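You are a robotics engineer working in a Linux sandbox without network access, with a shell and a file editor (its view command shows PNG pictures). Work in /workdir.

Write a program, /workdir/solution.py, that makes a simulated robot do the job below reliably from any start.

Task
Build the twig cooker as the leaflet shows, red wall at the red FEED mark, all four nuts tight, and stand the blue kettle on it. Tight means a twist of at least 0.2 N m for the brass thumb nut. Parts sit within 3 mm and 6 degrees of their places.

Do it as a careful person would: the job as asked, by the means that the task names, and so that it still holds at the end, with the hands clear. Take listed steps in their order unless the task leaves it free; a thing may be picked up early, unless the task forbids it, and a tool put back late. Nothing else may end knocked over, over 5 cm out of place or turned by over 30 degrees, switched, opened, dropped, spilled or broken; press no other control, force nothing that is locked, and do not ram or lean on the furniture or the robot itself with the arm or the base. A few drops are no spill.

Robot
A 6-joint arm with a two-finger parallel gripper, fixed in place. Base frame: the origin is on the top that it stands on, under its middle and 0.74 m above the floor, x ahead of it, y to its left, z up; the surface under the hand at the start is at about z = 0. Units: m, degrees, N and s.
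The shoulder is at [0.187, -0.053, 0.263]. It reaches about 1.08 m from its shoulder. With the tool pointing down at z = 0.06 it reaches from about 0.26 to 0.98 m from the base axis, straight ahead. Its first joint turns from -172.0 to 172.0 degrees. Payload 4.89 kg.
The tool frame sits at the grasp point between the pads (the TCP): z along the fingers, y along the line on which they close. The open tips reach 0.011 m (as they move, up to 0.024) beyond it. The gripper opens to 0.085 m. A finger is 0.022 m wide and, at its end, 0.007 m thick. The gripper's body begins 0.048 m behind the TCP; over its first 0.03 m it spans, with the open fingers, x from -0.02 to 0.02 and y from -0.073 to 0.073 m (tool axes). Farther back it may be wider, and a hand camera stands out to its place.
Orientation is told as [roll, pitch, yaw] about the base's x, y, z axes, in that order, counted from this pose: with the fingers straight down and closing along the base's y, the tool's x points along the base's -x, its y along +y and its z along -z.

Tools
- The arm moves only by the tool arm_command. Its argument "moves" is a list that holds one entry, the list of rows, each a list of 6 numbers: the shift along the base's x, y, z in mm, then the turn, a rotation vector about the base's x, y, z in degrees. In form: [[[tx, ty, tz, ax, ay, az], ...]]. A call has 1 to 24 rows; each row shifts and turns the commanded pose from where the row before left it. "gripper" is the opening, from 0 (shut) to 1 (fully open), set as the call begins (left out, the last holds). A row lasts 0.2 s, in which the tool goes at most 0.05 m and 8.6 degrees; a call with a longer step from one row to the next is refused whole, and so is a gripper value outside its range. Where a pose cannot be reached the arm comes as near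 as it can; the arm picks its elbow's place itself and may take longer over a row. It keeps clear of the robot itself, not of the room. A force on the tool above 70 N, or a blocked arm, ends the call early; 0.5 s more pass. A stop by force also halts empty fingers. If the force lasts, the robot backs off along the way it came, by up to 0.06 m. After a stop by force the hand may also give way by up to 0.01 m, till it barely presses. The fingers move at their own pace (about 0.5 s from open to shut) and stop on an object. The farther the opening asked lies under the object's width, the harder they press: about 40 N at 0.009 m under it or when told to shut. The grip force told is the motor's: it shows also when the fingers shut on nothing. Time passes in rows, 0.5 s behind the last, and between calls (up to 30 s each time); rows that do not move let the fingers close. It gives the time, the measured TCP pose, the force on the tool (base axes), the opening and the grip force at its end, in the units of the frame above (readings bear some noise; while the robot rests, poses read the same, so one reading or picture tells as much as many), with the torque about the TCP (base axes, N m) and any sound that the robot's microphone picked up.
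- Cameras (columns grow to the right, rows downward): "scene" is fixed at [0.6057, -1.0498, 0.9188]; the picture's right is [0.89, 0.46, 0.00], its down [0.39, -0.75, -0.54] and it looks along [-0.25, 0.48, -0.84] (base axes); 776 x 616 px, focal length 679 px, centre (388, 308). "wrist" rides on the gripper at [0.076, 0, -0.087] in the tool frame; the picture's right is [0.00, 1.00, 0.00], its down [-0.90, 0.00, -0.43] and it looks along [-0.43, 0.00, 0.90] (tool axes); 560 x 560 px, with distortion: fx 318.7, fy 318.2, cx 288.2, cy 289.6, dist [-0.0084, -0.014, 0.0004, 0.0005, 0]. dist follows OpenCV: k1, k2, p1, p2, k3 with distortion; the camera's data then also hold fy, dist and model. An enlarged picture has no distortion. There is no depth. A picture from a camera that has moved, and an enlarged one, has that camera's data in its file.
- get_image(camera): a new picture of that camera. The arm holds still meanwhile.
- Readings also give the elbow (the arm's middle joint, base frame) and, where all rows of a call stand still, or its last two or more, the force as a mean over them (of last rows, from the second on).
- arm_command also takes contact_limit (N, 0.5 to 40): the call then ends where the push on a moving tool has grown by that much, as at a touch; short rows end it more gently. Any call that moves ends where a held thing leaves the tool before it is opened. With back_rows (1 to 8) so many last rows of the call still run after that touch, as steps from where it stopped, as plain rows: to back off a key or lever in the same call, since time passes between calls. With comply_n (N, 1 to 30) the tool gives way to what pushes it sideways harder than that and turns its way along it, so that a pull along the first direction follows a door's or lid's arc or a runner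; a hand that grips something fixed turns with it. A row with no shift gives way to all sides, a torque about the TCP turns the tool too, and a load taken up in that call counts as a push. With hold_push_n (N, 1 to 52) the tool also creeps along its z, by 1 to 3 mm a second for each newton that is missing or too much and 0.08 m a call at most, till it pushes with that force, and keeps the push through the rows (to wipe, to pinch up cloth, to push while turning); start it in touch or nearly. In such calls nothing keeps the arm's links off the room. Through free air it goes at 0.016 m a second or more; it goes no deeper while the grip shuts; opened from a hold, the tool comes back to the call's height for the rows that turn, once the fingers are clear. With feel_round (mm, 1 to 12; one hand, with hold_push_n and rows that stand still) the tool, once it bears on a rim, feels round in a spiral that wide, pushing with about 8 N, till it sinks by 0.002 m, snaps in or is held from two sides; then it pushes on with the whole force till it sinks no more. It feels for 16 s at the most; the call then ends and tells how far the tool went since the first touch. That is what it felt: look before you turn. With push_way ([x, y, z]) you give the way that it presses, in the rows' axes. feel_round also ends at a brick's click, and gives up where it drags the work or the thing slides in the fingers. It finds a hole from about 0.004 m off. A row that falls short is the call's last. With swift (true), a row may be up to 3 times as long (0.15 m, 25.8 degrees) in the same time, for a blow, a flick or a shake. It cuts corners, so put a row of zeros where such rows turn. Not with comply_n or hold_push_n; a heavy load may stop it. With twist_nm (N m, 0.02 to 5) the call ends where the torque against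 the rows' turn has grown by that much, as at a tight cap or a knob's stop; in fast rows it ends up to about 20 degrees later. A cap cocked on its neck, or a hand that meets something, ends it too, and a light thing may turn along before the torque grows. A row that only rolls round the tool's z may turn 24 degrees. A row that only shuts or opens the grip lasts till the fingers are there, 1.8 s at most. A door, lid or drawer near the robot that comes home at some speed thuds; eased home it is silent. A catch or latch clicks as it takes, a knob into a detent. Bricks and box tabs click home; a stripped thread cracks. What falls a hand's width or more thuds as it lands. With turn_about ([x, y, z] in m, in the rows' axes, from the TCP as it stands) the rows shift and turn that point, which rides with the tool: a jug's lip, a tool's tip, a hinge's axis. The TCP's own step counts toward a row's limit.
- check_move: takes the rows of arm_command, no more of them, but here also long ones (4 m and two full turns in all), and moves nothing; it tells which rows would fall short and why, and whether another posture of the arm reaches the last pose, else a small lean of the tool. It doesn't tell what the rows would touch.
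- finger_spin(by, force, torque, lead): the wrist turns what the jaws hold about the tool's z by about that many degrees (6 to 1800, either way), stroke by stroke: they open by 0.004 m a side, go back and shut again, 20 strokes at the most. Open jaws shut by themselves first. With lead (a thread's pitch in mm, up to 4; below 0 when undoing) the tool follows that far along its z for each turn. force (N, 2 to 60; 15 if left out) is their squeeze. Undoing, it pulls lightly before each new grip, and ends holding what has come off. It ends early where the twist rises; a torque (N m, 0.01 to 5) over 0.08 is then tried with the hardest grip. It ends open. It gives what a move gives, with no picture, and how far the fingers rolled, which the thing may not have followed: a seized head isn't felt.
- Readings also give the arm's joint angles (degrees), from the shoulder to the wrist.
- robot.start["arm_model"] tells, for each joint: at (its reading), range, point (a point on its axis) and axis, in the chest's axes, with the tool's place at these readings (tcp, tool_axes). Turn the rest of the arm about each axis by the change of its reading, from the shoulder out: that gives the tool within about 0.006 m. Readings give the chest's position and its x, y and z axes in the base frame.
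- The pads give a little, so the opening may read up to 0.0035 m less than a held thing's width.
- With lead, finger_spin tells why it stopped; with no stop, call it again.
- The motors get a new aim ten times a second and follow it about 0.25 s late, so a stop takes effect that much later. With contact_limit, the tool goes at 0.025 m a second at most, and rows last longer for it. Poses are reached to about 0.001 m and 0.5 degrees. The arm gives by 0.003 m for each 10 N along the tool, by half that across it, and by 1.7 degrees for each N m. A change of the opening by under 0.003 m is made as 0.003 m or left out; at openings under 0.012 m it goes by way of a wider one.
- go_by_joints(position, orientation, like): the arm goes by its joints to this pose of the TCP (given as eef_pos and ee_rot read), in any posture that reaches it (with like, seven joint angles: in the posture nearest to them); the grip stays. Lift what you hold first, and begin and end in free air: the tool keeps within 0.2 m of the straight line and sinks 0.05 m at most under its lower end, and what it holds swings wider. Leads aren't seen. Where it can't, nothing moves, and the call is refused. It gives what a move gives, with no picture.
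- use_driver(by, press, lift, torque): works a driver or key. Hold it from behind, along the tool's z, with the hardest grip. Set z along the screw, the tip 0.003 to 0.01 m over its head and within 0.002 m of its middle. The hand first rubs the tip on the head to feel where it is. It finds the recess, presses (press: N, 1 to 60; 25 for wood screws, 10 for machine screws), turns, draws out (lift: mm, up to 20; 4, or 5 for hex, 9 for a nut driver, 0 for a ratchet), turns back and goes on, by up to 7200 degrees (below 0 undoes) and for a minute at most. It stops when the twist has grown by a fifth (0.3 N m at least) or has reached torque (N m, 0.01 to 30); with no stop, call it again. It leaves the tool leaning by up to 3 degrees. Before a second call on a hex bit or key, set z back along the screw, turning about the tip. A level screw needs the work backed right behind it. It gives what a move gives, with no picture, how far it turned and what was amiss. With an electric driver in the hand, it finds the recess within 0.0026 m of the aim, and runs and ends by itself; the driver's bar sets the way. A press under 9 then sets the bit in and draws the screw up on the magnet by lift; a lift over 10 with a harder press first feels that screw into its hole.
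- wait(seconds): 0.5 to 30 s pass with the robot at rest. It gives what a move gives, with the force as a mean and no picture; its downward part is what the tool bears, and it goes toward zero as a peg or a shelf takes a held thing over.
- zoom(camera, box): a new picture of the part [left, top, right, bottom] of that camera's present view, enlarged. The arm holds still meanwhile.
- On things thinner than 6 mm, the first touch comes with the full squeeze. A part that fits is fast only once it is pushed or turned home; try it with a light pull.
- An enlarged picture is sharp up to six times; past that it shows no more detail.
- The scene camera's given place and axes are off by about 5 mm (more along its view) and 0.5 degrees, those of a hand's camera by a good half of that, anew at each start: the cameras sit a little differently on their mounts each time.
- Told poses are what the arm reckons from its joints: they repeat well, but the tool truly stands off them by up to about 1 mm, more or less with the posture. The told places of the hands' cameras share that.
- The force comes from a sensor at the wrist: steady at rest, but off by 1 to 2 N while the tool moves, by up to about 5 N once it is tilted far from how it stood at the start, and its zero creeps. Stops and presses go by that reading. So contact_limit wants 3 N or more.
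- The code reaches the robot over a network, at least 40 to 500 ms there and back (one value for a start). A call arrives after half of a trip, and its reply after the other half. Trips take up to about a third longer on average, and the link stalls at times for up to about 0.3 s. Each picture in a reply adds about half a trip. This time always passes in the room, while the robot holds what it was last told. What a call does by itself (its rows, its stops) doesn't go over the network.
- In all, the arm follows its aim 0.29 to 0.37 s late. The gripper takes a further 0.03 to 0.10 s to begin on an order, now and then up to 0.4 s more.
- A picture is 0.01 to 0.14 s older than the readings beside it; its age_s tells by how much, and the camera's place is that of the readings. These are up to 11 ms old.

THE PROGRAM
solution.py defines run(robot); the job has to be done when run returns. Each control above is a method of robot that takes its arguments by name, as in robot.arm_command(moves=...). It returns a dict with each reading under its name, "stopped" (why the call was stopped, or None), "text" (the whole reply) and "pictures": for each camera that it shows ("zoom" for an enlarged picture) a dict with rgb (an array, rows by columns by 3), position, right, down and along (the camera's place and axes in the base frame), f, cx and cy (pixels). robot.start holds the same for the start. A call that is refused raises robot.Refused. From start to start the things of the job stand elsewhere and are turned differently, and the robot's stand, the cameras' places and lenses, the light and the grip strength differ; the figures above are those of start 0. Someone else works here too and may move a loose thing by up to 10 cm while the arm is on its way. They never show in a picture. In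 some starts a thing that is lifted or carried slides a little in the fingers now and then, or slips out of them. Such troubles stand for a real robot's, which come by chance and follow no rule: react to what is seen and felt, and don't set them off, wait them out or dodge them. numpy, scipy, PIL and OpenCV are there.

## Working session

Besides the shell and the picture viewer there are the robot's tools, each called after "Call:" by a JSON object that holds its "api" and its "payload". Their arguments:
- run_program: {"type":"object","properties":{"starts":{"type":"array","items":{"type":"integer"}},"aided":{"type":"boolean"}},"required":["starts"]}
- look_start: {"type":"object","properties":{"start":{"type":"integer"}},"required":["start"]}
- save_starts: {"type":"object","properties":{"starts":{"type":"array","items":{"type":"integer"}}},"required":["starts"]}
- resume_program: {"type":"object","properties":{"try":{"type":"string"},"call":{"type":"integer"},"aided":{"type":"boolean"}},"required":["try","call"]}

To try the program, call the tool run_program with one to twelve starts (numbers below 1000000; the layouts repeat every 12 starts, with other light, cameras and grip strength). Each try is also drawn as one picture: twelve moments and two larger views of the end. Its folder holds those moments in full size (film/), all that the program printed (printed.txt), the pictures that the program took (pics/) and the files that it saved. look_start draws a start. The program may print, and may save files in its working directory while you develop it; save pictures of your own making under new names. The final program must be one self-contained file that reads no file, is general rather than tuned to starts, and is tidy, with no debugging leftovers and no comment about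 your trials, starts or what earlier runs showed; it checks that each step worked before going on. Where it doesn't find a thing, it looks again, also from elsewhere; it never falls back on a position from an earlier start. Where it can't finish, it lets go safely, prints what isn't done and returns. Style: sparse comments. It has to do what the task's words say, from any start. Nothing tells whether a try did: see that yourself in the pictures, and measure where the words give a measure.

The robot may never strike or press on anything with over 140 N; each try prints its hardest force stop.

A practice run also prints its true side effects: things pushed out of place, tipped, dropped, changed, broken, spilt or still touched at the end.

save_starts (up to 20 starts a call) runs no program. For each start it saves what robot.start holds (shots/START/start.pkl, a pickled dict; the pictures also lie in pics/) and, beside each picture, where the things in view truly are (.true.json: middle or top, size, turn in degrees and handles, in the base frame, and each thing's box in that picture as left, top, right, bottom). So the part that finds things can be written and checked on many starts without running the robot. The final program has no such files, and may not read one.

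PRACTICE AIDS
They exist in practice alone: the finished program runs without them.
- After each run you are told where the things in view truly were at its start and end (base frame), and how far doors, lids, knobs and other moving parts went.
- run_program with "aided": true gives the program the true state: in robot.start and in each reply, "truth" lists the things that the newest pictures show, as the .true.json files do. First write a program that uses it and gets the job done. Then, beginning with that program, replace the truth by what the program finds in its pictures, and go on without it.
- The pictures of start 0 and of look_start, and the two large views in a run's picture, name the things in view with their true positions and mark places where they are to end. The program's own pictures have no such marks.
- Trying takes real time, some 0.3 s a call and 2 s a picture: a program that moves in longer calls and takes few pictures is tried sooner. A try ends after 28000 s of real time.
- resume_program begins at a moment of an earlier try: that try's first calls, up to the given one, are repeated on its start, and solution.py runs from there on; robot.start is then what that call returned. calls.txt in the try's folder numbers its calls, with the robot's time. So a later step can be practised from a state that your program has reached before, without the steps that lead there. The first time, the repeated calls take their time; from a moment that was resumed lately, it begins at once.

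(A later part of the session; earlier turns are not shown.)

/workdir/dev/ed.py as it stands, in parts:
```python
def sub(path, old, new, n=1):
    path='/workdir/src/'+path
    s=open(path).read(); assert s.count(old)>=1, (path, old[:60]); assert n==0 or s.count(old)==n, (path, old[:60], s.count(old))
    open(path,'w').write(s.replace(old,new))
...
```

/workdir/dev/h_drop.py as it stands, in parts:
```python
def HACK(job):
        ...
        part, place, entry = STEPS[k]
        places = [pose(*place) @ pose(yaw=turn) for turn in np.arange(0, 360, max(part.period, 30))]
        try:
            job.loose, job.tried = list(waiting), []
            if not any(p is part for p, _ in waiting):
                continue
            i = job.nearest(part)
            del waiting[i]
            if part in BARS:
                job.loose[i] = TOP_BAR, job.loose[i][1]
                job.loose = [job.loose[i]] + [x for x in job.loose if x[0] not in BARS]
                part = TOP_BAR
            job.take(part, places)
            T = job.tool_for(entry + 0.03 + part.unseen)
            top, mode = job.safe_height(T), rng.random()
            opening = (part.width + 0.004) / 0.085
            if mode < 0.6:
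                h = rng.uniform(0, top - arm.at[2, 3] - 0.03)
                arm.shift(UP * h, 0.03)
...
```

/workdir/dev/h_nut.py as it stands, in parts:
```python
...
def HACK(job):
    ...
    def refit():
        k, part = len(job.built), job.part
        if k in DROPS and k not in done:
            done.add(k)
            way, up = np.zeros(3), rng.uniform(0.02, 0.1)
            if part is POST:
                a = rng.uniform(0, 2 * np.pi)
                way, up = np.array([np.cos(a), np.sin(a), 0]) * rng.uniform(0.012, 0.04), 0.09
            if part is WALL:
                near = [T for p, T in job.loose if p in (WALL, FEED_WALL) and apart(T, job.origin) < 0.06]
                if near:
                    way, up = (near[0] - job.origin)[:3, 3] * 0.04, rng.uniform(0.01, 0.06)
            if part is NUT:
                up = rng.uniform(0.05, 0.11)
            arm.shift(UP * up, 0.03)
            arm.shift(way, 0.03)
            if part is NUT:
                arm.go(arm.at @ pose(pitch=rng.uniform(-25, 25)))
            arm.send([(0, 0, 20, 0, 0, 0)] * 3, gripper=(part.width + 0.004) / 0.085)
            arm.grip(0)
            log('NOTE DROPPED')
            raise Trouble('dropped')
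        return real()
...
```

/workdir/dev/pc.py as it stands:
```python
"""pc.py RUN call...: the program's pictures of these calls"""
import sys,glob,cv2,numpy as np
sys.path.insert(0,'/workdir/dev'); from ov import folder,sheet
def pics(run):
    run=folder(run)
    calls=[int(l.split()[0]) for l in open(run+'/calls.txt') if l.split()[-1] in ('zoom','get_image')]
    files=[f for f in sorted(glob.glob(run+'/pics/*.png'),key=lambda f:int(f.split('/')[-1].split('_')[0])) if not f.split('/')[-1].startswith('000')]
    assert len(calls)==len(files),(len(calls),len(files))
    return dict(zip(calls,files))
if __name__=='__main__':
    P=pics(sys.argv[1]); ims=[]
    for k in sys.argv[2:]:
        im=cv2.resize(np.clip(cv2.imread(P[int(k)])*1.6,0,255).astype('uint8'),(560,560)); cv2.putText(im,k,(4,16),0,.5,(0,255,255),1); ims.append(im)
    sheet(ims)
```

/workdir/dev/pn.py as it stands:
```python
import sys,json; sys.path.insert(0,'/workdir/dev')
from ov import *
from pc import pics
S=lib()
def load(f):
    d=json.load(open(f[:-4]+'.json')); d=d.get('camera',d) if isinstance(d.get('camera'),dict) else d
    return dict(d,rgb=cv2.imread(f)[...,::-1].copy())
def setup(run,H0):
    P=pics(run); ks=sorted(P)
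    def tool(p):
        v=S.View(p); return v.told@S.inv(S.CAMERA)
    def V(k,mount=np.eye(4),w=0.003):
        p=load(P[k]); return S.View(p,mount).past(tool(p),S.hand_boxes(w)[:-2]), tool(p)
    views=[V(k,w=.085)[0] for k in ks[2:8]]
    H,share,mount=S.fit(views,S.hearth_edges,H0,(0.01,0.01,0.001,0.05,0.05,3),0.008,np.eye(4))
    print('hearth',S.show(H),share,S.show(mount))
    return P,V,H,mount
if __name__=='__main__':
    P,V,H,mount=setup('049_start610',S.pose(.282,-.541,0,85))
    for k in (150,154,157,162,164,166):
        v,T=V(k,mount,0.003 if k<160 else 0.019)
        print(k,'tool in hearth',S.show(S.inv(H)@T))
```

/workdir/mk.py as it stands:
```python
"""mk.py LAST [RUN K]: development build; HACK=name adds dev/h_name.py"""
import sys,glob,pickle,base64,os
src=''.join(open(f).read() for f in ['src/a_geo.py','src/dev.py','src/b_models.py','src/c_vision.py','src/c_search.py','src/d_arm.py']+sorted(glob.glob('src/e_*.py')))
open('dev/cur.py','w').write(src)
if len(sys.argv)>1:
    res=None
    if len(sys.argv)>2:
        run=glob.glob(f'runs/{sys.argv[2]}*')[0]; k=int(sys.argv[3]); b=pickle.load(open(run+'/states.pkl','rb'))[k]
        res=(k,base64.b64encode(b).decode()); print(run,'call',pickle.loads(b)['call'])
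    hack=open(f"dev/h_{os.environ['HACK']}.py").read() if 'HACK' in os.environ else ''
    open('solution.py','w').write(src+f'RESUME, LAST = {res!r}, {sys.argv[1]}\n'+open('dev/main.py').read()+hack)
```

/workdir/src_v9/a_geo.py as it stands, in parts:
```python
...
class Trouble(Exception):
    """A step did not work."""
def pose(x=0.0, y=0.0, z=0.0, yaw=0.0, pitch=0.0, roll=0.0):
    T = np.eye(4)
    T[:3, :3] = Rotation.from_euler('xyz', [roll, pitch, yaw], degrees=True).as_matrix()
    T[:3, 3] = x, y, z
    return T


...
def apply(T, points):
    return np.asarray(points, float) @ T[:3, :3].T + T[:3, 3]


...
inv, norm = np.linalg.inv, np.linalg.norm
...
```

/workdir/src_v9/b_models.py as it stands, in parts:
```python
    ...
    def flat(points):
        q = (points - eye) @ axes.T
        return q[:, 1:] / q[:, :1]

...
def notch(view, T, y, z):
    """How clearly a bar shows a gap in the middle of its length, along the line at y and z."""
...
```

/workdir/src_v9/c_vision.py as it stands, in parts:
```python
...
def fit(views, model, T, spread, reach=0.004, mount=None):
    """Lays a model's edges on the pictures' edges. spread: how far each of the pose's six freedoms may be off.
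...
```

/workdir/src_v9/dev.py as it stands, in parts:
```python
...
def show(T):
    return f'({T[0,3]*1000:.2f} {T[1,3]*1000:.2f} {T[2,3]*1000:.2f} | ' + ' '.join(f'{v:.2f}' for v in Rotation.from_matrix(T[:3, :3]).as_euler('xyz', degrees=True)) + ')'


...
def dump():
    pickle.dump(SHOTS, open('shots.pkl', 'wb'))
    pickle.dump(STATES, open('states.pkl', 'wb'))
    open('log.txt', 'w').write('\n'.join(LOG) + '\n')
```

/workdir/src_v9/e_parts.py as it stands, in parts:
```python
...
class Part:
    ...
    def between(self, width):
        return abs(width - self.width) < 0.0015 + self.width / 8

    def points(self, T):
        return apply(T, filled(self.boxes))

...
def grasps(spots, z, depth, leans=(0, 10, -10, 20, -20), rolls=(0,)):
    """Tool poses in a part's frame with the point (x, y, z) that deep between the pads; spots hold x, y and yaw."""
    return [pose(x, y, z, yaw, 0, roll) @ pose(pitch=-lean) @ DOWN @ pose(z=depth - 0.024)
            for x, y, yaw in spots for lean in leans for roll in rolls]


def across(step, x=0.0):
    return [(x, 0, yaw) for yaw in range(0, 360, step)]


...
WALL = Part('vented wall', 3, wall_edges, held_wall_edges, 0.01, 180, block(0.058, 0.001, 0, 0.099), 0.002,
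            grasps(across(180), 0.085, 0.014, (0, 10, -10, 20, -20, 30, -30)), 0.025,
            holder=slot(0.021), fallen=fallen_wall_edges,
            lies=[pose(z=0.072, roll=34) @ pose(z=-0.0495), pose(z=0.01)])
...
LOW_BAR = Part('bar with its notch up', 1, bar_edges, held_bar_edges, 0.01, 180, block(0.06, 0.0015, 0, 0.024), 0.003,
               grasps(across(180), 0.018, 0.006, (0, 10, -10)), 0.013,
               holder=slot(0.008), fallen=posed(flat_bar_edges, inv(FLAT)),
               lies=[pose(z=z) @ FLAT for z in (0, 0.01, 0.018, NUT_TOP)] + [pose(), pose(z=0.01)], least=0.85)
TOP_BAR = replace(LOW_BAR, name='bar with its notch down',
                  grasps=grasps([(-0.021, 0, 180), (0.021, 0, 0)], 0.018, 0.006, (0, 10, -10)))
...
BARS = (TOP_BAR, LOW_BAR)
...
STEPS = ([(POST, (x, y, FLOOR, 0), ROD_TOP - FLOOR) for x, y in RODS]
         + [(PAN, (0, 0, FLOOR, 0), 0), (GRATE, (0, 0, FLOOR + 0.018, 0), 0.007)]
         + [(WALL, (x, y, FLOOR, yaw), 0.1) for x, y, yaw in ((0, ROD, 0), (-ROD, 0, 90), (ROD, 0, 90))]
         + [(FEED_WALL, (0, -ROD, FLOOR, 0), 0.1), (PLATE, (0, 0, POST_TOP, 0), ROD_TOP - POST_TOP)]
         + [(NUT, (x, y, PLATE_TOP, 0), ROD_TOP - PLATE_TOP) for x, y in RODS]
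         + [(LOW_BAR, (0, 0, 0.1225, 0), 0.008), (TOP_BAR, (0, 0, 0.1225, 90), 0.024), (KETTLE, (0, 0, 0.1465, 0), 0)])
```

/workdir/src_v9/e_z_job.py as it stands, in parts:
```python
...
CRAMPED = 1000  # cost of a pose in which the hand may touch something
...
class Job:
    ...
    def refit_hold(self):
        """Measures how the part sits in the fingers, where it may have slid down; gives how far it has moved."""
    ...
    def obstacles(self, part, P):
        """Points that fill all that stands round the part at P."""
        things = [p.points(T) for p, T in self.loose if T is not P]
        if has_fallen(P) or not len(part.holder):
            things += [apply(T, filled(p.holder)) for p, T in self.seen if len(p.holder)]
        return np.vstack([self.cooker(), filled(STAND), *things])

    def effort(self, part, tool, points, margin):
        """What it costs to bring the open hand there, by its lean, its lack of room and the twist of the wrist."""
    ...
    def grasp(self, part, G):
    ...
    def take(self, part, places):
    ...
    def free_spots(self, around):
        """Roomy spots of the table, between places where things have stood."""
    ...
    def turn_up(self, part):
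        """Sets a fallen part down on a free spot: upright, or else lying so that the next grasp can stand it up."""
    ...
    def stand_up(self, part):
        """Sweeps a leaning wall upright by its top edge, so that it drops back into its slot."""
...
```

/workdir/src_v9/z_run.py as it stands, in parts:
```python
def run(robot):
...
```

View /workdir/v/a1.png

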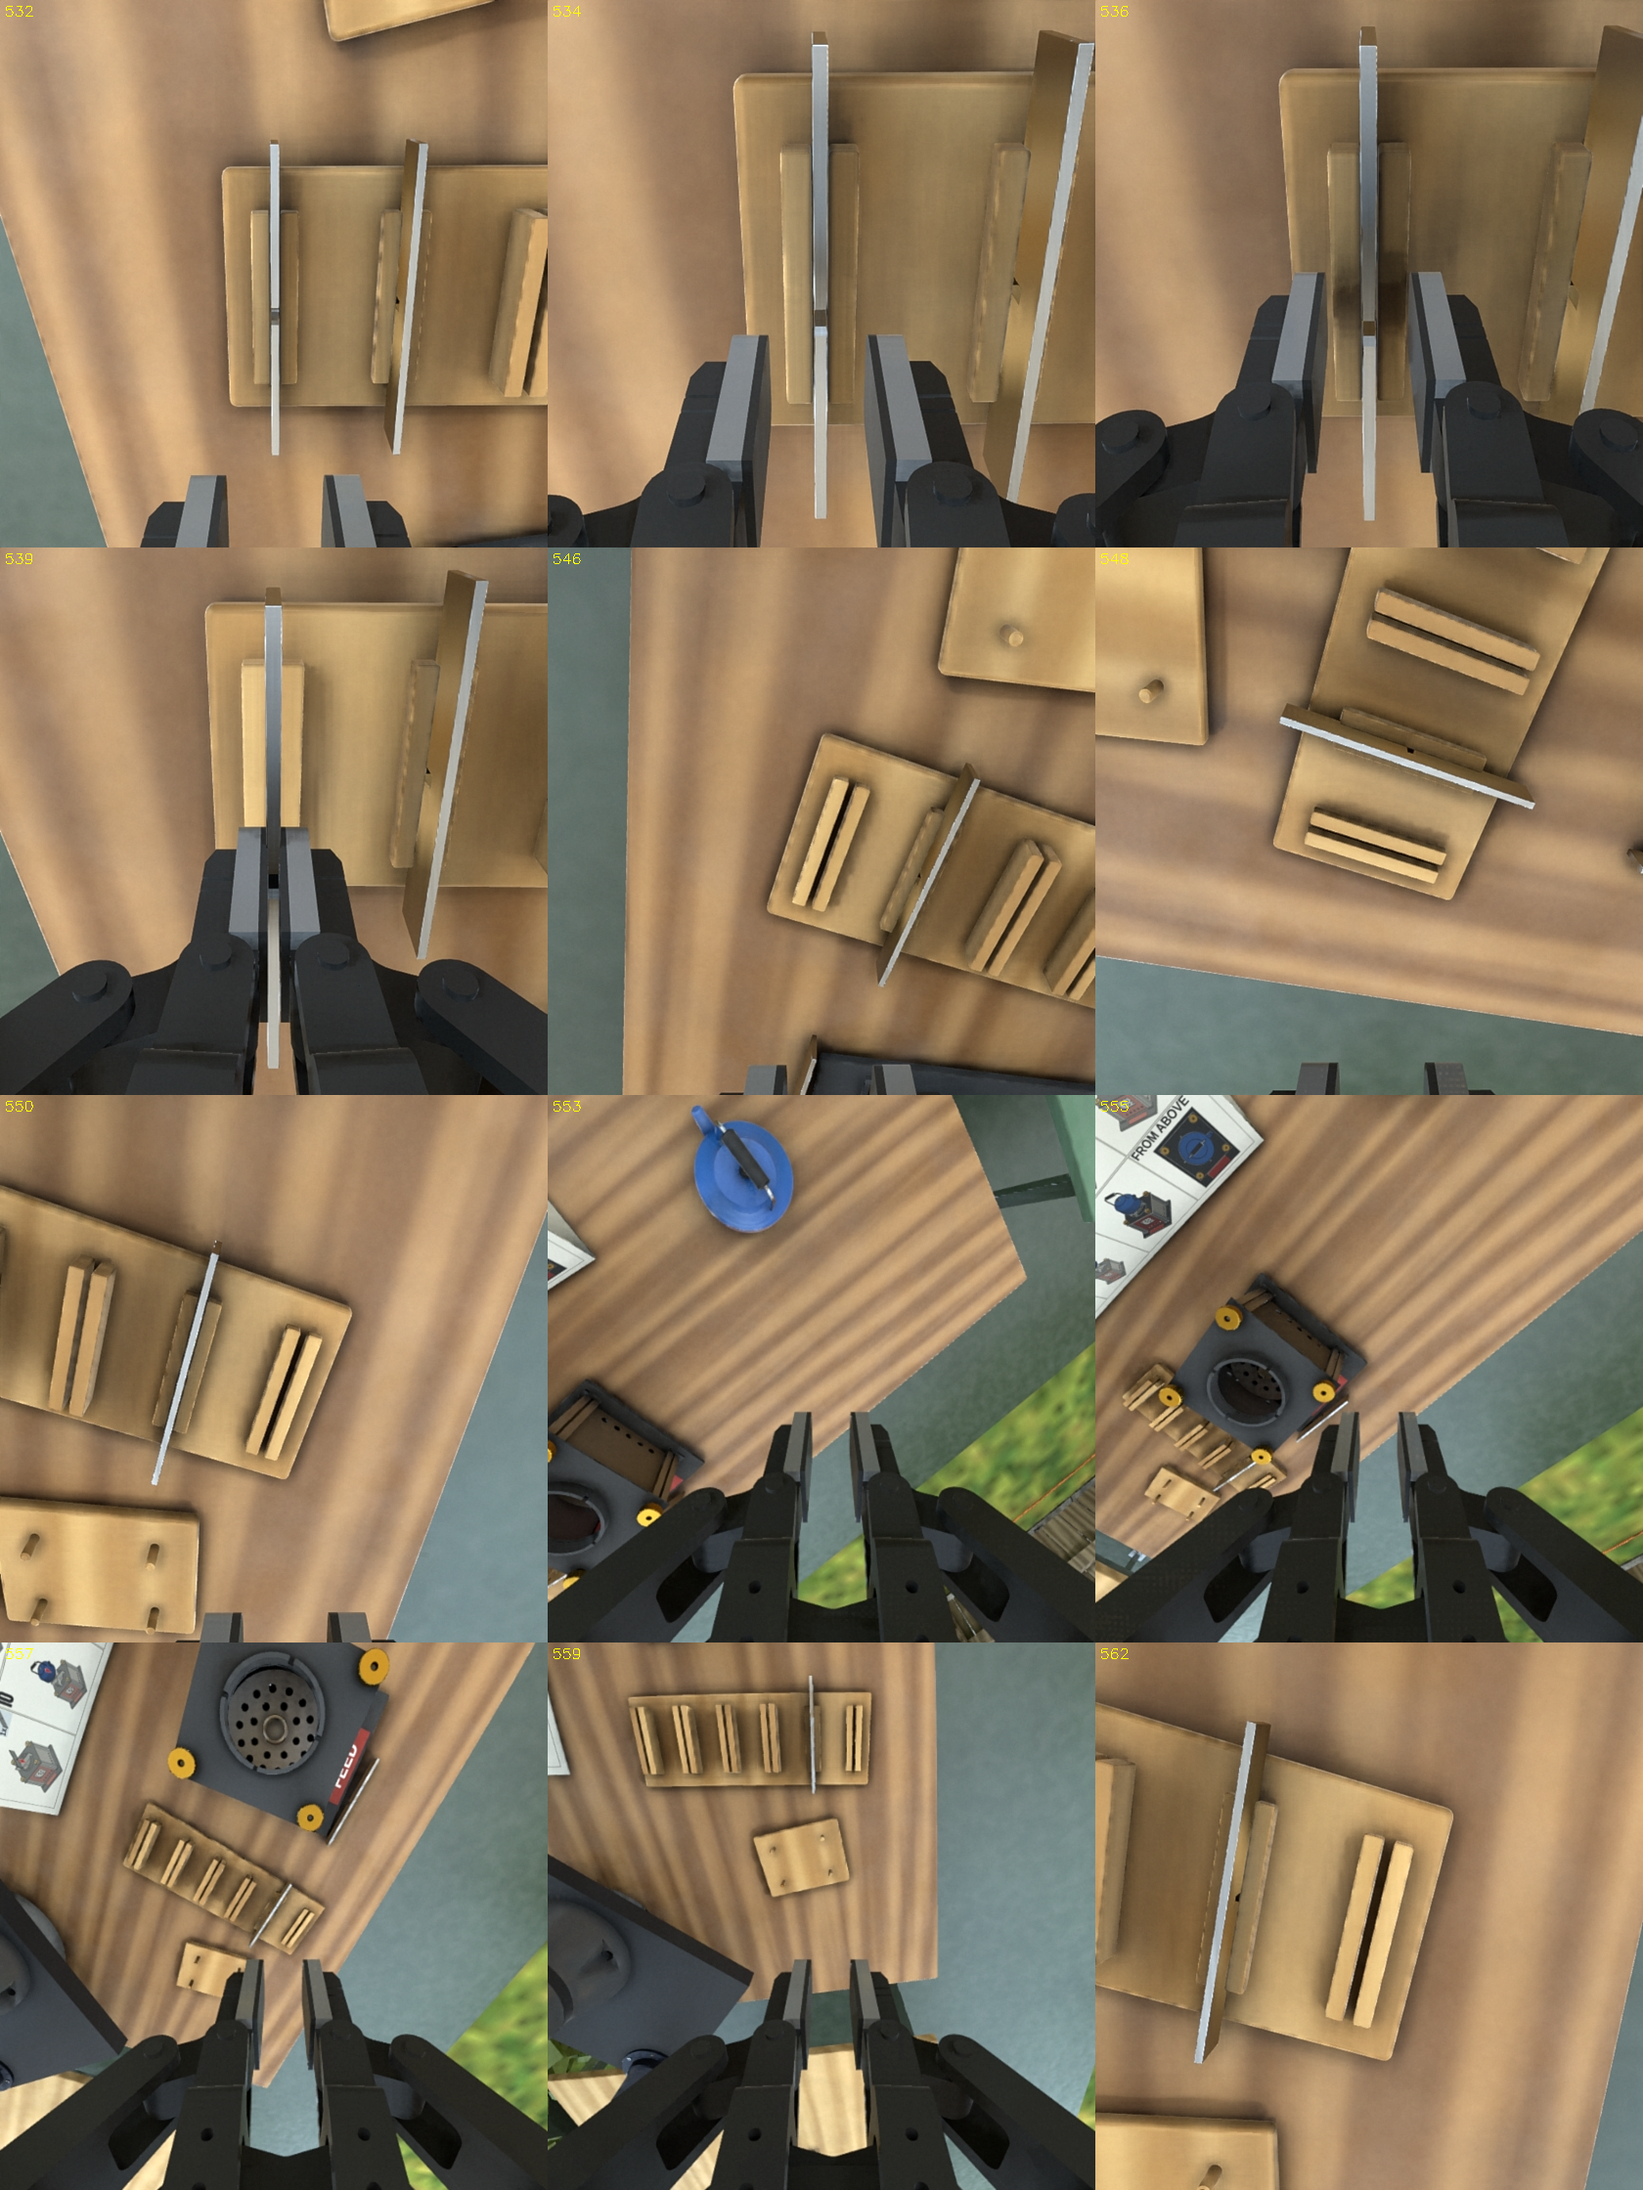

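View /workdir/v/a2.png

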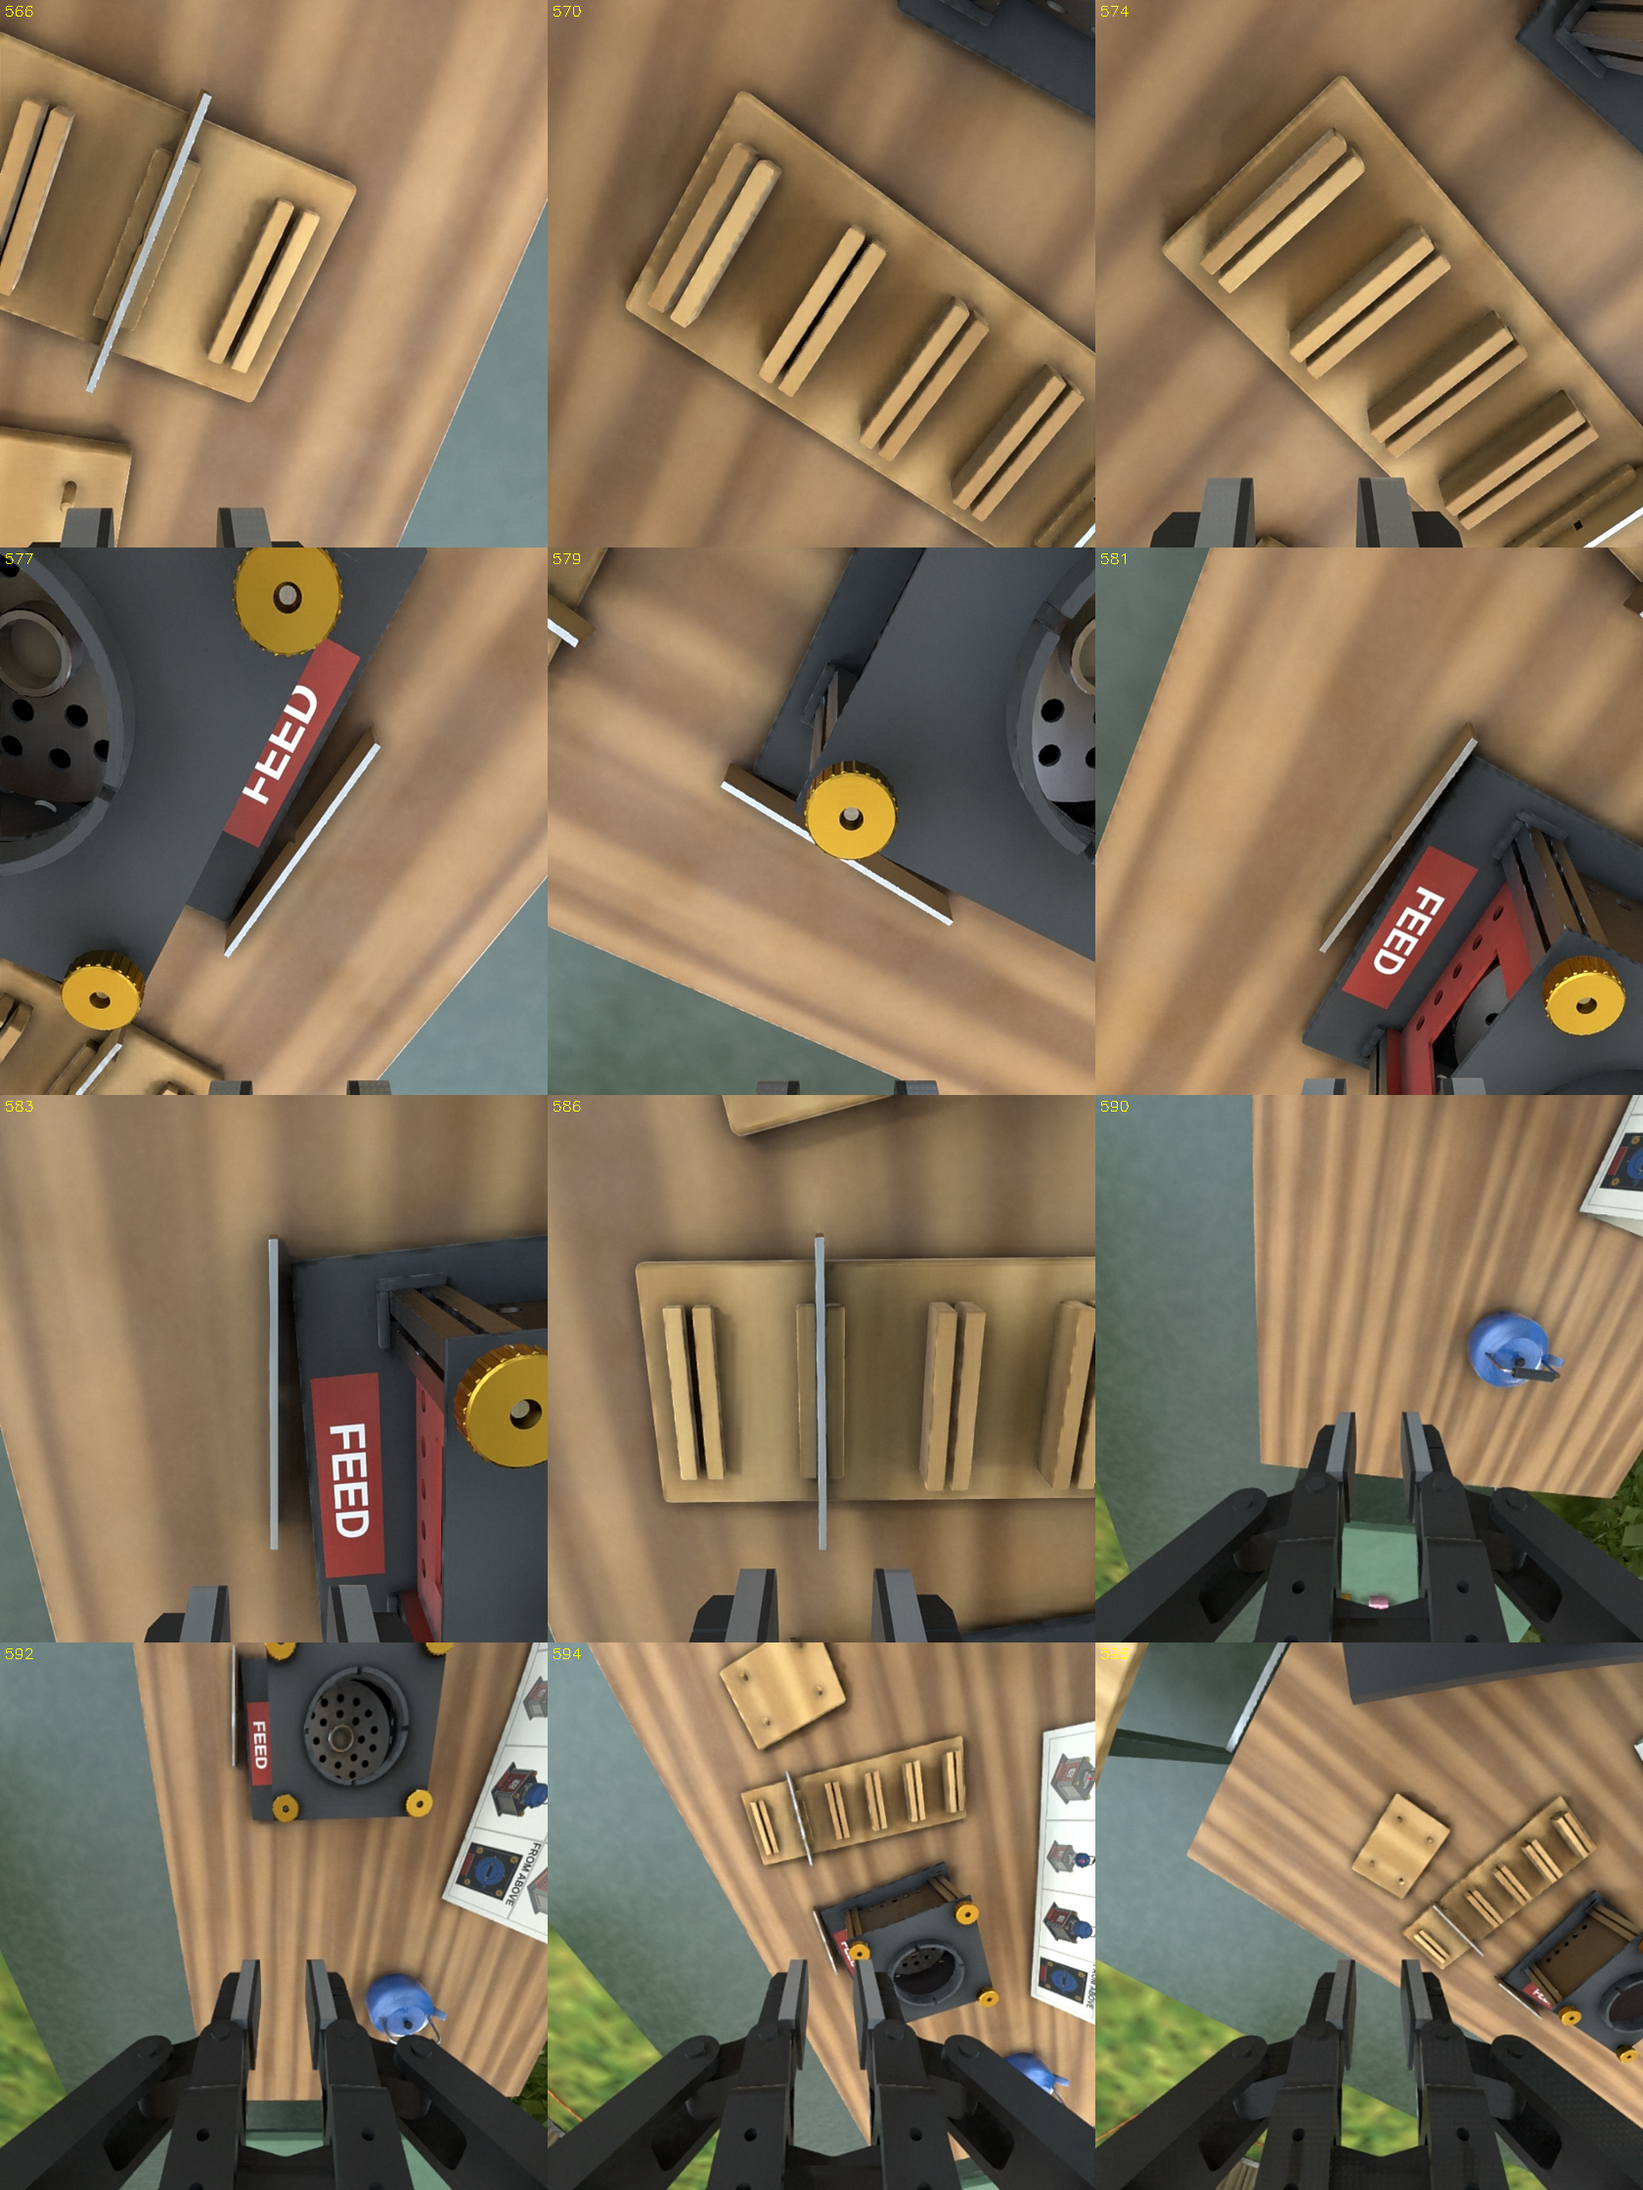

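```bash
cd /workdir && cat dev/main.py; echo ------; cat dev/h_bar.py; echo ------; cat src/dev.py; echo -----; grep -n "# DEV" src/*.py | cut -c1-200; cat dev/lg.py
```

```text
def run(robot):
    import traceback
    robot = Counted(robot)
    try:
        job = Job(robot)
        first = 0
        if RESUME:
            first, s = RESUME[0], pickle.loads(base64.b64decode(RESUME[1]))
            by = {p.name: p for p in PARTS}
            CALLS[0], job.arm.mount, job.hearth = s['call'], s['mount'], s['hearth']
            job.rack = s.get('rack')
            job.seen = [(by[n], T) for n, T in s.get('seen', [])]
            job.loose, job.built = ([(by[n], T) for n, T in s[k]] for k in ('loose', 'built'))
        else:
            job.arm.rise(0.38)
            job.persist(job.measure_hearth)
        HACK(job)
        for k in range(first, LAST):
            checkpoint(job, k)
            job.persist(job.install, *STEPS[k])
        checkpoint(job, LAST)
        AFTER(job)
    except Exception:
        log(traceback.format_exc())
        print(traceback.format_exc()[-120:])
    try:
        job.withdraw()
        job.arm.look()
        log('END', show(job.hearth), [(t['name'], t['centre'], t['yaw'], t['tilt']) for t in TRUTH])
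    except Exception:
        log(traceback.format_exc())
    dump()


def HACK(job):
    pass


def AFTER(job):
    pass


------
def HACK(job):
    arm, real = job.arm, job.aim
    drops = {LOW_BAR.name: MODES[0], TOP_BAR.name: MODES[1]}

    def aim(entry):
        mode = drops.pop(job.part.name, None)
        if mode is not None:
            x = job.origin[:3, 0] * np.sign(job.origin[:3, 0] @ (job.hearth - job.origin)[:3, 3])
            y = job.origin[:3, 1] * np.sign(job.origin[:3, 1] @ (job.hearth - job.origin)[:3, 3])
            arm.shift(UP * mode[2], 0.01)
            arm.shift(x * mode[0] + y * mode[1], 0.01)
            arm.send([np.r_[0, 0, 0, x * mode[3]]] * 3)
            arm.grip(0.02)
            arm.grip(0)
            log('DROPPED', job.part.name)
        return real(entry)
    job.aim = aim
------
import pickle, os, base64, warnings
warnings.simplefilter('ignore')
np.set_printoptions(precision=4, suppress=True, linewidth=200, legacy='1.25')
SHOTS = []
CALLS = [0, 0.0]
LOG = []


def log(*a):
    LOG.append(f'[{CALLS[0]} {CALLS[1]:.0f}s] ' + ' '.join(str(x) for x in a))


def show(T):
    return f'({T[0,3]*1000:.2f} {T[1,3]*1000:.2f} {T[2,3]*1000:.2f} | ' + ' '.join(f'{v:.2f}' for v in Rotation.from_matrix(T[:3, :3]).as_euler('xyz', degrees=True)) + ')'


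def keep(picture, arm):
    d = {k: v for k, v in picture.items() if k != 'rgb'}
    SHOTS.append(dict(picture=d, mount=arm.mount, tool=arm.at, width=arm.width, call=CALLS[0], fits=[], jpg=cv2.imencode('.jpg', picture['rgb'], [cv2.IMWRITE_JPEG_QUALITY, 96, cv2.IMWRITE_JPEG_SAMPLING_FACTOR, 0x111111])[1]))


TRUTH = []
HALF = dict(post=0.05, pan=0.012, grate=0.0135, wall=0.0495, plate=0.0093, nut=0.009, bar=0.012, kettle=0.06)


def tag(name, T, share=None, note=''):
    for key, half in HALF.items():
        things = [t for t in TRUTH if key in t['name'] and key in name]
        if things:
            c = apply(T, (0.0105 * (key == 'kettle'), 0, half))
            t = min(things, key=lambda t: norm(t['centre'] - c))
            note += f" TRUE {((t['centre'] - c) * 1000).round(1)} tilt {t['tilt']}"
    log('fit', name, show(T), share if share is None else round(share, 2), 'shot', len(SHOTS) - 1, note)
    if SHOTS:
        SHOTS[-1]['fits'].append((name, T, share))


class Counted:
    def __init__(self, robot):
        self._r = robot
        self.start, self.Refused = robot.start, robot.Refused

    def __getattr__(self, name):
        def call(**k):
            CALLS[0] += 1
            r = getattr(self._r, name)(**k)
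            CALLS[1] = r.get('time_s', CALLS[1])
            if r.get('truth') is not None and r.get('pictures'):
                t = r['truth']
                if not TRUTH: log('truth format', str(t)[:300])
                if isinstance(t, dict): t = t.get('things') or [x for v in t.values() for x in (v['things'] if isinstance(v, dict) else v)]
                TRUTH[:] = [x for x in t if 'centre' in x and 'tilt' in x]
            extra = [l for l in r['text'].split('\n') if l.split(':')[0] not in KNOWN]
            if extra and name not in ('zoom', 'get_image', 'check_move'):
                log('   >>', name, ' | '.join(extra)[:600])
            return r
        return call


KNOWN = {'time_s', 'eef_pos', 'ee_rot', 'wrist_force', 'torque', 'grip_width', 'gripper_force', 'joint angles', 'elbow', 'chest position', 'chest axes', "joints allow a turn about the tool's z of"}
STATES = {}


def checkpoint(job, k):
    log('CHECKPOINT', k)
    STATES[k] = pickle.dumps(dict(call=CALLS[0], mount=job.arm.mount, hearth=job.hearth, rack=job.rack, seen=[(p.name, T) for p, T in job.seen], loose=[(p.name, T) for p, T in job.loose], built=[(p.name, T) for p, T in job.built]))


def dump():
    pickle.dump(SHOTS, open('shots.pkl', 'wb'))
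    pickle.dump(STATES, open('states.pkl', 'wb'))
    open('log.txt', 'w').write('\n'.join(LOG) + '\n')


-----
src/b_models.py:215:    log('notch', (shade / even)[::2].round(1))  # DEV
src/d_arm.py:77:            log('send', len(rows[i:i + 24]), options, self.at[:3, 3], 'F', np.array(self.reply['wrist_force']), 'M', self.reply['torque'], 'w', self.width, 'stop', stopped)  # DEV
src/d_arm.py:150:        log('lined up', tries, off * 1000, turn)  # DEV
src/d_arm.py:168:        keep(picture, self)  # DEV
src/e_z_job.py:63:            tag(model.__name__, T, share, 'spot hearth')  # DEV
src/e_z_job.py:79:        tag('hearth', H, share, show(mount))  # DEV
src/e_z_job.py:91:        tag(model.__name__, H, share, 'hearth ' + show(inv(self.hearth) @ H))  # DEV
src/e_z_job.py:108:            log('spot', part.name, show(T), round(share, 2), round(_, 2))  # DEV
src/e_z_job.py:166:        log('NOTE examined', part.name, [round(tilt_of(T)) for T in found])  # DEV
src/e_z_job.py:167:        [tag(part.outline(T).__name__, T) for T in found]  # DEV
src/e_z_job.py:198:        tag(part.outline(P).__name__, T @ inv(flat) @ P, share)  # DEV
src/e_z_job.py:222:            log('first', share, show(inv(tool) @ T))  # DEV
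src/e_z_job.py:228:        tag(part.held.__name__, tool @ hold, share, 'in hand ' + show(inv(tool) @ T))  # DEV
src/e_z_job.py:274:        log('plan', part.name, round(cost, 2), *map(show, choice))  # DEV
src/e_z_job.py:305:        log('hold vs nominal', show(inv(arm.at) @ self.origin @ G), 'grip', arm.reply['gripper_force'], arm.width)  # DEV
src/e_z_job.py:463:            tag('rod_edges', H, share, 'hearth ' + show(inv(self.hearth) @ H))  # DEV
src/e_z_job.py:480:            log('bottom', show(inv(self.hearth) @ arm.at @ self.hold))  # DEV
src/e_z_job.py:508:            tag(model.__name__, T, share, 'placed ' + show(inv(place) @ T))  # DEV
src/e_z_job.py:513:            log('NOTE second look')  # DEV
src/e_z_job.py:523:        tag(part.held.__name__, T, share, 'stray ' + show(inv(self.hearth @ self.place) @ T))  # DEV
src/e_z_job.py:535:            tag('nut_edges', N, share, 'placed ' + show(inv(self.hearth) @ N) + ' tool ' + show(inv(arm.at) @ N))  # DEV
src/e_z_job.py:594:                log('TROUBLE', trouble)  # DEV
src/e_z_job.py:597:                self.arm.look()  # DEV
src/e_z_job.py:598:                log('truth', [(t['name'], t['centre'], t['yaw'], t['tilt']) for t in TRUTH if t['tilt'] or arguments and arguments[0].name.split()[-1] in t['name']])  # DEV
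"""lg.py RUN step[-step] [-s]: compact log of steps"""
import sys,re,glob
run=(glob.glob(f'/workdir/runs/{sys.argv[1]}') or glob.glob(f'/workdir/runs/{sys.argv[1]}*'))[0]
a,*b=sys.argv[2].split(':'); a=int(a); b=int(b[0]) if b else a
k=-1
for l in open(run+'/log.txt'):
    m=re.search(r'CHECKPOINT (\d+)',l)
    if m: k=int(m.group(1))
    if not a<=k<=b: continue
    if 'mean force' in l and len(l)<75: continue
    if ('] send' in l and '-s' not in sys.argv and 'stop None' in l) or '>> arm_command stopped' in l or ('] spot' in l and '-p' not in sys.argv): continue
    l=re.sub(r'(\d+\.\d\d\d\d)\d+',r'\1',l.rstrip())
    if '] fit' in l and ('in hand' in l or 'placed' in l or 'hearth' in l): l=re.sub(r'\([^)]*\) ','',l,count=1)
    if '] send' in l and '-s' not in sys.argv: l=re.sub(r' w [\d.]+ stop.*',' STOP',l) if 'force on the tool changed' in l else l
    print(l[:int(sys.argv[-1]) if sys.argv[-1].isdigit() and len(sys.argv)>3 else 200])
```

```bash
cd /workdir && cp -r src src_v9_copy && python - <<'E'
import sys; sys.path.insert(0,'dev')
from ed import *
import subprocess
print(subprocess.run("grep -n 'def turn_up' -A 18 src/e_z_job.py; grep -n 'def take(' -A 22 src/e_z_job.py; grep -n 'LOW_BAR = ' -A 5 src/e_parts.py; grep -n 'turning' src/e_parts.py",shell=True,capture_output=True,text=True).stdout)
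E
ls runs | tail -20; cat dev/ov.py | head -40
```

```text
366:    def turn_up(self, part):
367-        """Sets a fallen part down on a free spot: upright, or else lying so that the next grasp can stand it up."""
368-        around = self.obstacles(part, self.origin)
369-        tree, righting = KDTree(around), [A @ G for A in part.alike for G in part.turning if G[2, 2] < -0.5]
370-        goals = [pose(*spot, 0.002, yaw) @ A for spot in self.free_spots(around) for yaw in range(0, 360, 30)
371-                 for A in (pose(), part.lies[0])]
372-        goals = [(45 + min(self.effort(part, T @ G, around, 0.012) for G in righting) if has_fallen(T) else 0, T)
373-                 for T in goals if tree.query(part.points(T))[0].min() > 0.02]
374-        picks = [(cost, G, A) for A in part.alike for cost, G in self.picks(part, self.origin @ A, part.turning)]
375-        options = [(cost + self.effort(part, T @ G, around, 0.02) + ahead, A @ G, T @ inv(A))
376-                   for cost, G, A in sorted(picks, key=lambda pick: pick[0])[:24] for ahead, T in goals]
377-        G, goal = self.best(part, options, CRAMPED + 150)
378-        self.hover(part, self.origin @ G)
379-        self.grasp(part, G)
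380-        self.set_down(goal)
381-
382-    def stand_up(self, part):
383-        """Sweeps a leaning wall upright by its top edge, so that it drops back into its slot."""
384-        arm, P, edge = self.arm, self.origin, (0, 0, 0.099)
312:    def take(self, part, places):
313-        self.place = None
314-        self.origin = self.nearest(part)
315-        if has_fallen(self.origin) and part in BARS:
316-            return self.take_flat(part, places)
317-        if has_fallen(self.origin) and part.lies:
318-            (self.stand_up if part is WALL else self.turn_up)(part)
319-            raise Trouble(f'the {part.name} had fallen over')
320-        G, self.place = self.plan(part, self.origin, places)
321-        self.hover(part, self.origin @ G)
322-        view = self.recheck(part, ON_TABLE, 0.032 if part.unseen else 0)
323-        if part is LOW_BAR and notch(view, self.origin, 0, 0.024) < 0.25:
324-            self.loose = [(BARS[p is TOP_BAR] if p in BARS else p, T) for p, T in self.loose]
325-            self.origin = None
326-            raise Trouble('this is the other bar')
327-        self.grasp(part, G)
328-        self.refit_hold()
329-
330-    def lift(self):
331-        """Lifts the part, first drawing it out if it stands under the robot's stand."""
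332-        points = self.part.points(self.origin)
333-        out = STAND[0, 1, 0] + 0.012 - points[abs(points[:, 1]) < STAND[0, 1, 1] + 0.01, 0].min(initial=1)
334-        if out > 0:
90:LOW_BAR = Part('bar with its notch up', 1, bar_edges, held_bar_edges, 0.01, 180, block(0.06, 0.0015, 0, 0.024), 0.003,
91-               grasps(across(180), 0.018, 0.006, (0, 10, -10)), 0.013,
92-               holder=slot(0.008), fallen=posed(flat_bar_edges, inv(FLAT)),
93-               lies=[pose(z=z) @ FLAT for z in (0, 0.01, 0.018, NUT_TOP)] + [pose(), pose(z=0.01)], least=0.85)
94-TOP_BAR = replace(LOW_BAR, name='bar with its notch down',
95-                  grasps=grasps([(-0.021, 0, 180), (0.021, 0, 0)], 0.018, 0.006, (0, 10, -10)))
17:    turning: tuple = ()    # grasps that turn it up again
62:            turning=(grasps(across(180), 0.08, 0.001, (45, -45, 52, -52, 58, -58))
86:           turning=(grasps(across(180), 0.013, 0.002, (28, -28, 38, -38, 45, -45, 52, -52))

049_start610
049_start611
050_start609
050_start610
051_start620
051_start626
051_start627
051_start630
052_start700
052_start701
052_start702
052_start703
052_start704
052_start705
053_start706
053_start707
053_start708
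053_start709
053_start710
053_start711
import sys,glob,pickle,importlib.util,numpy as np,cv2
def lib(path='/workdir/dev/cur.py'):
    sp=importlib.util.spec_from_file_location('s',path); m=importlib.util.module_from_spec(sp); sys.modules['s']=m; sp.loader.exec_module(m); return m
def folder(run):
    return (glob.glob(f'/workdir/runs/{run}') or glob.glob(f'/workdir/runs/{run}*'))[0]
def shots(run):
    run=folder(run)
    D=pickle.load(open(run+'/shots.pkl','rb'))
    if 'jpg' not in D[0]:
        for d,f in zip(D,[f for f in sorted(glob.glob(run+'/pics/*.png')) if not f.split('/')[-1].startswith('000')]): d['file']=f
    return D
def view(S,d,mount=None):
    rgb=cv2.imdecode(d['jpg'],1) if 'jpg' in d else cv2.imread(d['file'])[...,::-1].copy()
    return S.View(dict(d['picture'],rgb=rgb),d['mount'] if mount is None else mount).past(d['tool'],S.hand_boxes(d['width'])[:-2])
def draw(S,v,fits,gain=1.3,sc=1,text=''):
    im=cv2.resize(np.clip(v.rgb*gain,0,255).astype(np.uint8),None,fx=sc,fy=sc,interpolation=cv2.INTER_CUBIC)
    for model,T in fits:
        E=v.outline(model,T)
        if not len(E): continue
        E=S.turned(E,T)
        for a,b in zip(v.project(E[:,:3]-E[:,3:6]*.2),v.project(E[:,:3]+E[:,3:6]*.2)):
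            cv2.line(im,tuple(map(int,(a+.5)*sc*16-8)),tuple(map(int,(b+.5)*sc*16-8)),(0,255,0),1,cv2.LINE_AA,4)
    cv2.putText(im,text,(4,16),0,.5,(255,255,0),1,cv2.LINE_AA)
    return im[...,::-1]
def sheet(ims,out='/workdir/v/a.png',cols=3):
    h=max(i.shape[0] for i in ims); w=max(i.shape[1] for i in ims)
    ims=[np.pad(i,((0,h-i.shape[0]),(0,w-i.shape[1]),(0,0))) for i in ims]
    cols=min(cols,len(ims))
    while len(ims)%cols: ims.append(ims[0]*0)
    cv2.imwrite(out,np.vstack([np.hstack(ims[i:i+cols]) for i in range(0,len(ims),cols)]))
if __name__=='__main__':
    S=lib(); ims=[]; args=[a for a in sys.argv[1:] if a!='-n']; n=sum(a.isdigit() and not a.startswith('0') or a=='0' for a in args[1:])
    for k in args:
        if '_' in k or (len(k)==3 and k[0]=='0'): D=shots(k); continue
        d=D[int(k)]; v=view(S,d)
        f=[(getattr(S,m if m.endswith('_edges') else m+'_edges'),T) for m,T,_ in d['fits'] if hasattr(S,m+'_edges') or hasattr(S,m)]
        ims.append(draw(S,v,[] if '-n' in sys.argv else f,text=k+' '+' '.join(f'{m} {s if s is None else round(s,2)}' for m,_,s in d['fits']),sc=1 if n<=6 else .75))
    sheet(ims,cols=3 if len(ims)<=6 else 4)
```

```bash
cd /workdir && mv src_v9_copy dev/src_v9_copy && python - <<'E'
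import sys; sys.path.insert(0,'dev')
from ed import *
between('e_z_job.py','    def turn_up(self, part):','        picks = [(cost, G, A)','''    def turn_over(self, part, *attitudes):
        """Sets a part down on a free spot in the first attitude, or else in one from which the next grasp gets there."""
        around = self.obstacles(part, self.origin)
        tree, righting = KDTree(around), [A @ G for A in part.alike for G in part.turning if G[2, 2] < -0.5]
        goals = [(k, pose(*spot, 0.002, yaw) @ A) for spot in self.free_spots(around) for yaw in range(0, 360, 30)
                 for k, A in enumerate(attitudes)]
        goals = [(45 + min(self.effort(part, T @ G, around, 0.012) for G in righting) if k else 0, T)
                 for k, T in goals if tree.query(part.points(T))[0].min() > 0.02]
''')
sub('e_z_job.py','''        """Sets a part down on a free spot in the first attitude, or else in one from which the next grasp gets there."""''','''        """Sets a part down on a free spot: in the first attitude, or else in one that is a grasp away from it."""''')
sub('e_z_job.py','''            (self.stand_up if part is WALL else self.turn_up)(part)
''','''            if part is WALL:
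                self.stand_up(part)
            else:
                self.turn_over(part, pose(), part.lies[0])
''')
between('e_z_job.py','        if part is LOW_BAR and notch(view','        self.grasp(part, G)\n        self.refit_hold()','''        if part in BARS:
            self.check_bar(part, view, G)
''')
sub('e_z_job.py','''    def lift(self):''','''    def check_bar(self, part, view, G):
        """Tells the bars apart by the notch. One that stands upside down or cramped outside its slot is laid flat."""
        P = self.origin
        wrong = (notch(view, P, 0, 0.024) > 0.25) != (part is LOW_BAR)
        in_slot = any((abs(apply(inv(T), P[:3, 3])[:2]) < (0.04, 0.004)).all() for p, T in self.seen if p in BARS)
        if wrong and part is LOW_BAR and (in_slot or len(self.tried) < 2):
            self.loose = [(BARS[p is TOP_BAR] if p in BARS else p, T) for p, T in self.loose]
            self.origin = None
            raise Trouble('this is the other bar')
        if not in_slot and (wrong or self.effort(part, P @ G, self.obstacles(part, P), 0) > CRAMPED):
            self.place = None
            self.turn_over(part, pose(roll=20))
            raise Trouble(f'the {part.name} could not be taken as it stood')

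    def lift(self):''')
sub('e_parts.py','''+ [pose(), pose(z=0.01)], least=0.85)''','''+ [pose(), pose(z=0.01)], alike=[pose()],
               turning=grasps(across(180) + across(180, 0.05) + across(180, -0.05), 0.022, 0.002,
                              (0, 25, -25, 50, -50), (0, 10, -10)), least=0.85)''')
sub('e_parts.py','# grasps that turn it up again','# grasps that turn it over')
E
python mk.py 18 && cat > dev/st711.py <<'E'
import sys,pickle; sys.path.insert(0,'/workdir/dev')
from pn import *
P,V,H,mount=setup('053_start711',S.pose(.554,.098,0,46)@S.pose(0,0.011)@S.pose(yaw=0))
for yaw in (-44,46,136,-134):
    H0=S.pose(.554,.098,0,yaw)@S.pose(0,0.011)
    P,V,H1,m1=setup('053_start711',H0)
E
python dev/st711.py
```

```text
hearth (546.94 105.68 0.35 | 0.04 -0.05 46.40) 0.9487179487179487 (-0.50 -0.87 1.39 | 0.04 0.01 0.16)
hearth (554.19 104.40 1.51 | 0.02 -0.01 -44.43) 0.18191964285714285 (-0.85 5.53 4.98 | -0.01 -0.18 0.96)
hearth (546.94 105.68 0.35 | 0.04 -0.05 46.40) 0.9487179487179487 (-0.50 -0.87 1.39 | 0.04 0.01 0.16)
hearth (545.50 89.76 1.94 | 0.00 -0.01 135.63) 0.12430632630410655 (-2.82 -0.89 -5.68 | -1.78 0.02 0.34)
hearth (562.91 90.47 0.50 | 0.01 0.02 -133.73) 0.3503893214682981 (-0.96 -1.62 1.61 | -0.05 0.04 0.35)
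```

```bash
cd /workdir && cat > dev/st711.py <<'E'
import sys,pickle; sys.path.insert(0,'/workdir/dev')
from pn import *
P,V,H,mount=setup('053_start711',S.pose(.554,.098,0,46)@S.pose(0,0.011))
v,T=V(557,mount,0.019)
H2,share=S.fit([v],S.closed_edges,H,(0.0015, 0.0015, 0.0002, 0.01, 0.01, 0.5),0.003); print(S.show(H2),share)
p=S.pose
seen=[('post',p(x,y,.012,49)) for x,y in ((.329,-.225),(.362,-.187),(.276,-.179),(.309,-.141))]
seen+=[('feed wall',p(.419,-.069,.01,37))]+[('vented wall',p(x,y,.01,37)) for x,y in ((.389,-.029),(.359,.011),(.329,.051))]
seen+=[('ash pan',p(.821,.165)),('grate',p(.872,.337)),('top plate',p(.66,.303,0,48)),('kettle',p(.735,.483,0,135))]
seen+=[(S.LOW_BAR.name,p(.48,-.15,.01,37)),(S.TOP_BAR.name,p(.45,-.11,.01,37))]
seen+=[('nut',p(.606,-.088)),('nut',p(.69,-.03)),('nut',p(.77,.03)),('nut',p(.73,.22))]
built=[(q.name,p(*pl)) for q,pl,_ in S.STEPS[:15]]
st=dict(call=545,mount=mount,hearth=H2,rack=p(.419,-.069,.01,37),seen=seen,loose=[s for s in seen if s[0] in ('kettle',S.TOP_BAR.name)],built=built)
pickle.dump({15:pickle.dumps(st)},open('/workdir/runs/053_start711/states.pkl','wb'))
E
python dev/st711.py && python mk.py 18 053_start711 15
```

```text
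hearth (546.94 105.68 0.35 | 0.04 -0.05 46.40) 0.9487179487179487 (-0.50 -0.87 1.39 | 0.04 0.01 0.16)
(546.55 106.23 0.38 | 0.04 -0.05 46.31) 0.8725490196078431
runs/053_start711 call 545
```

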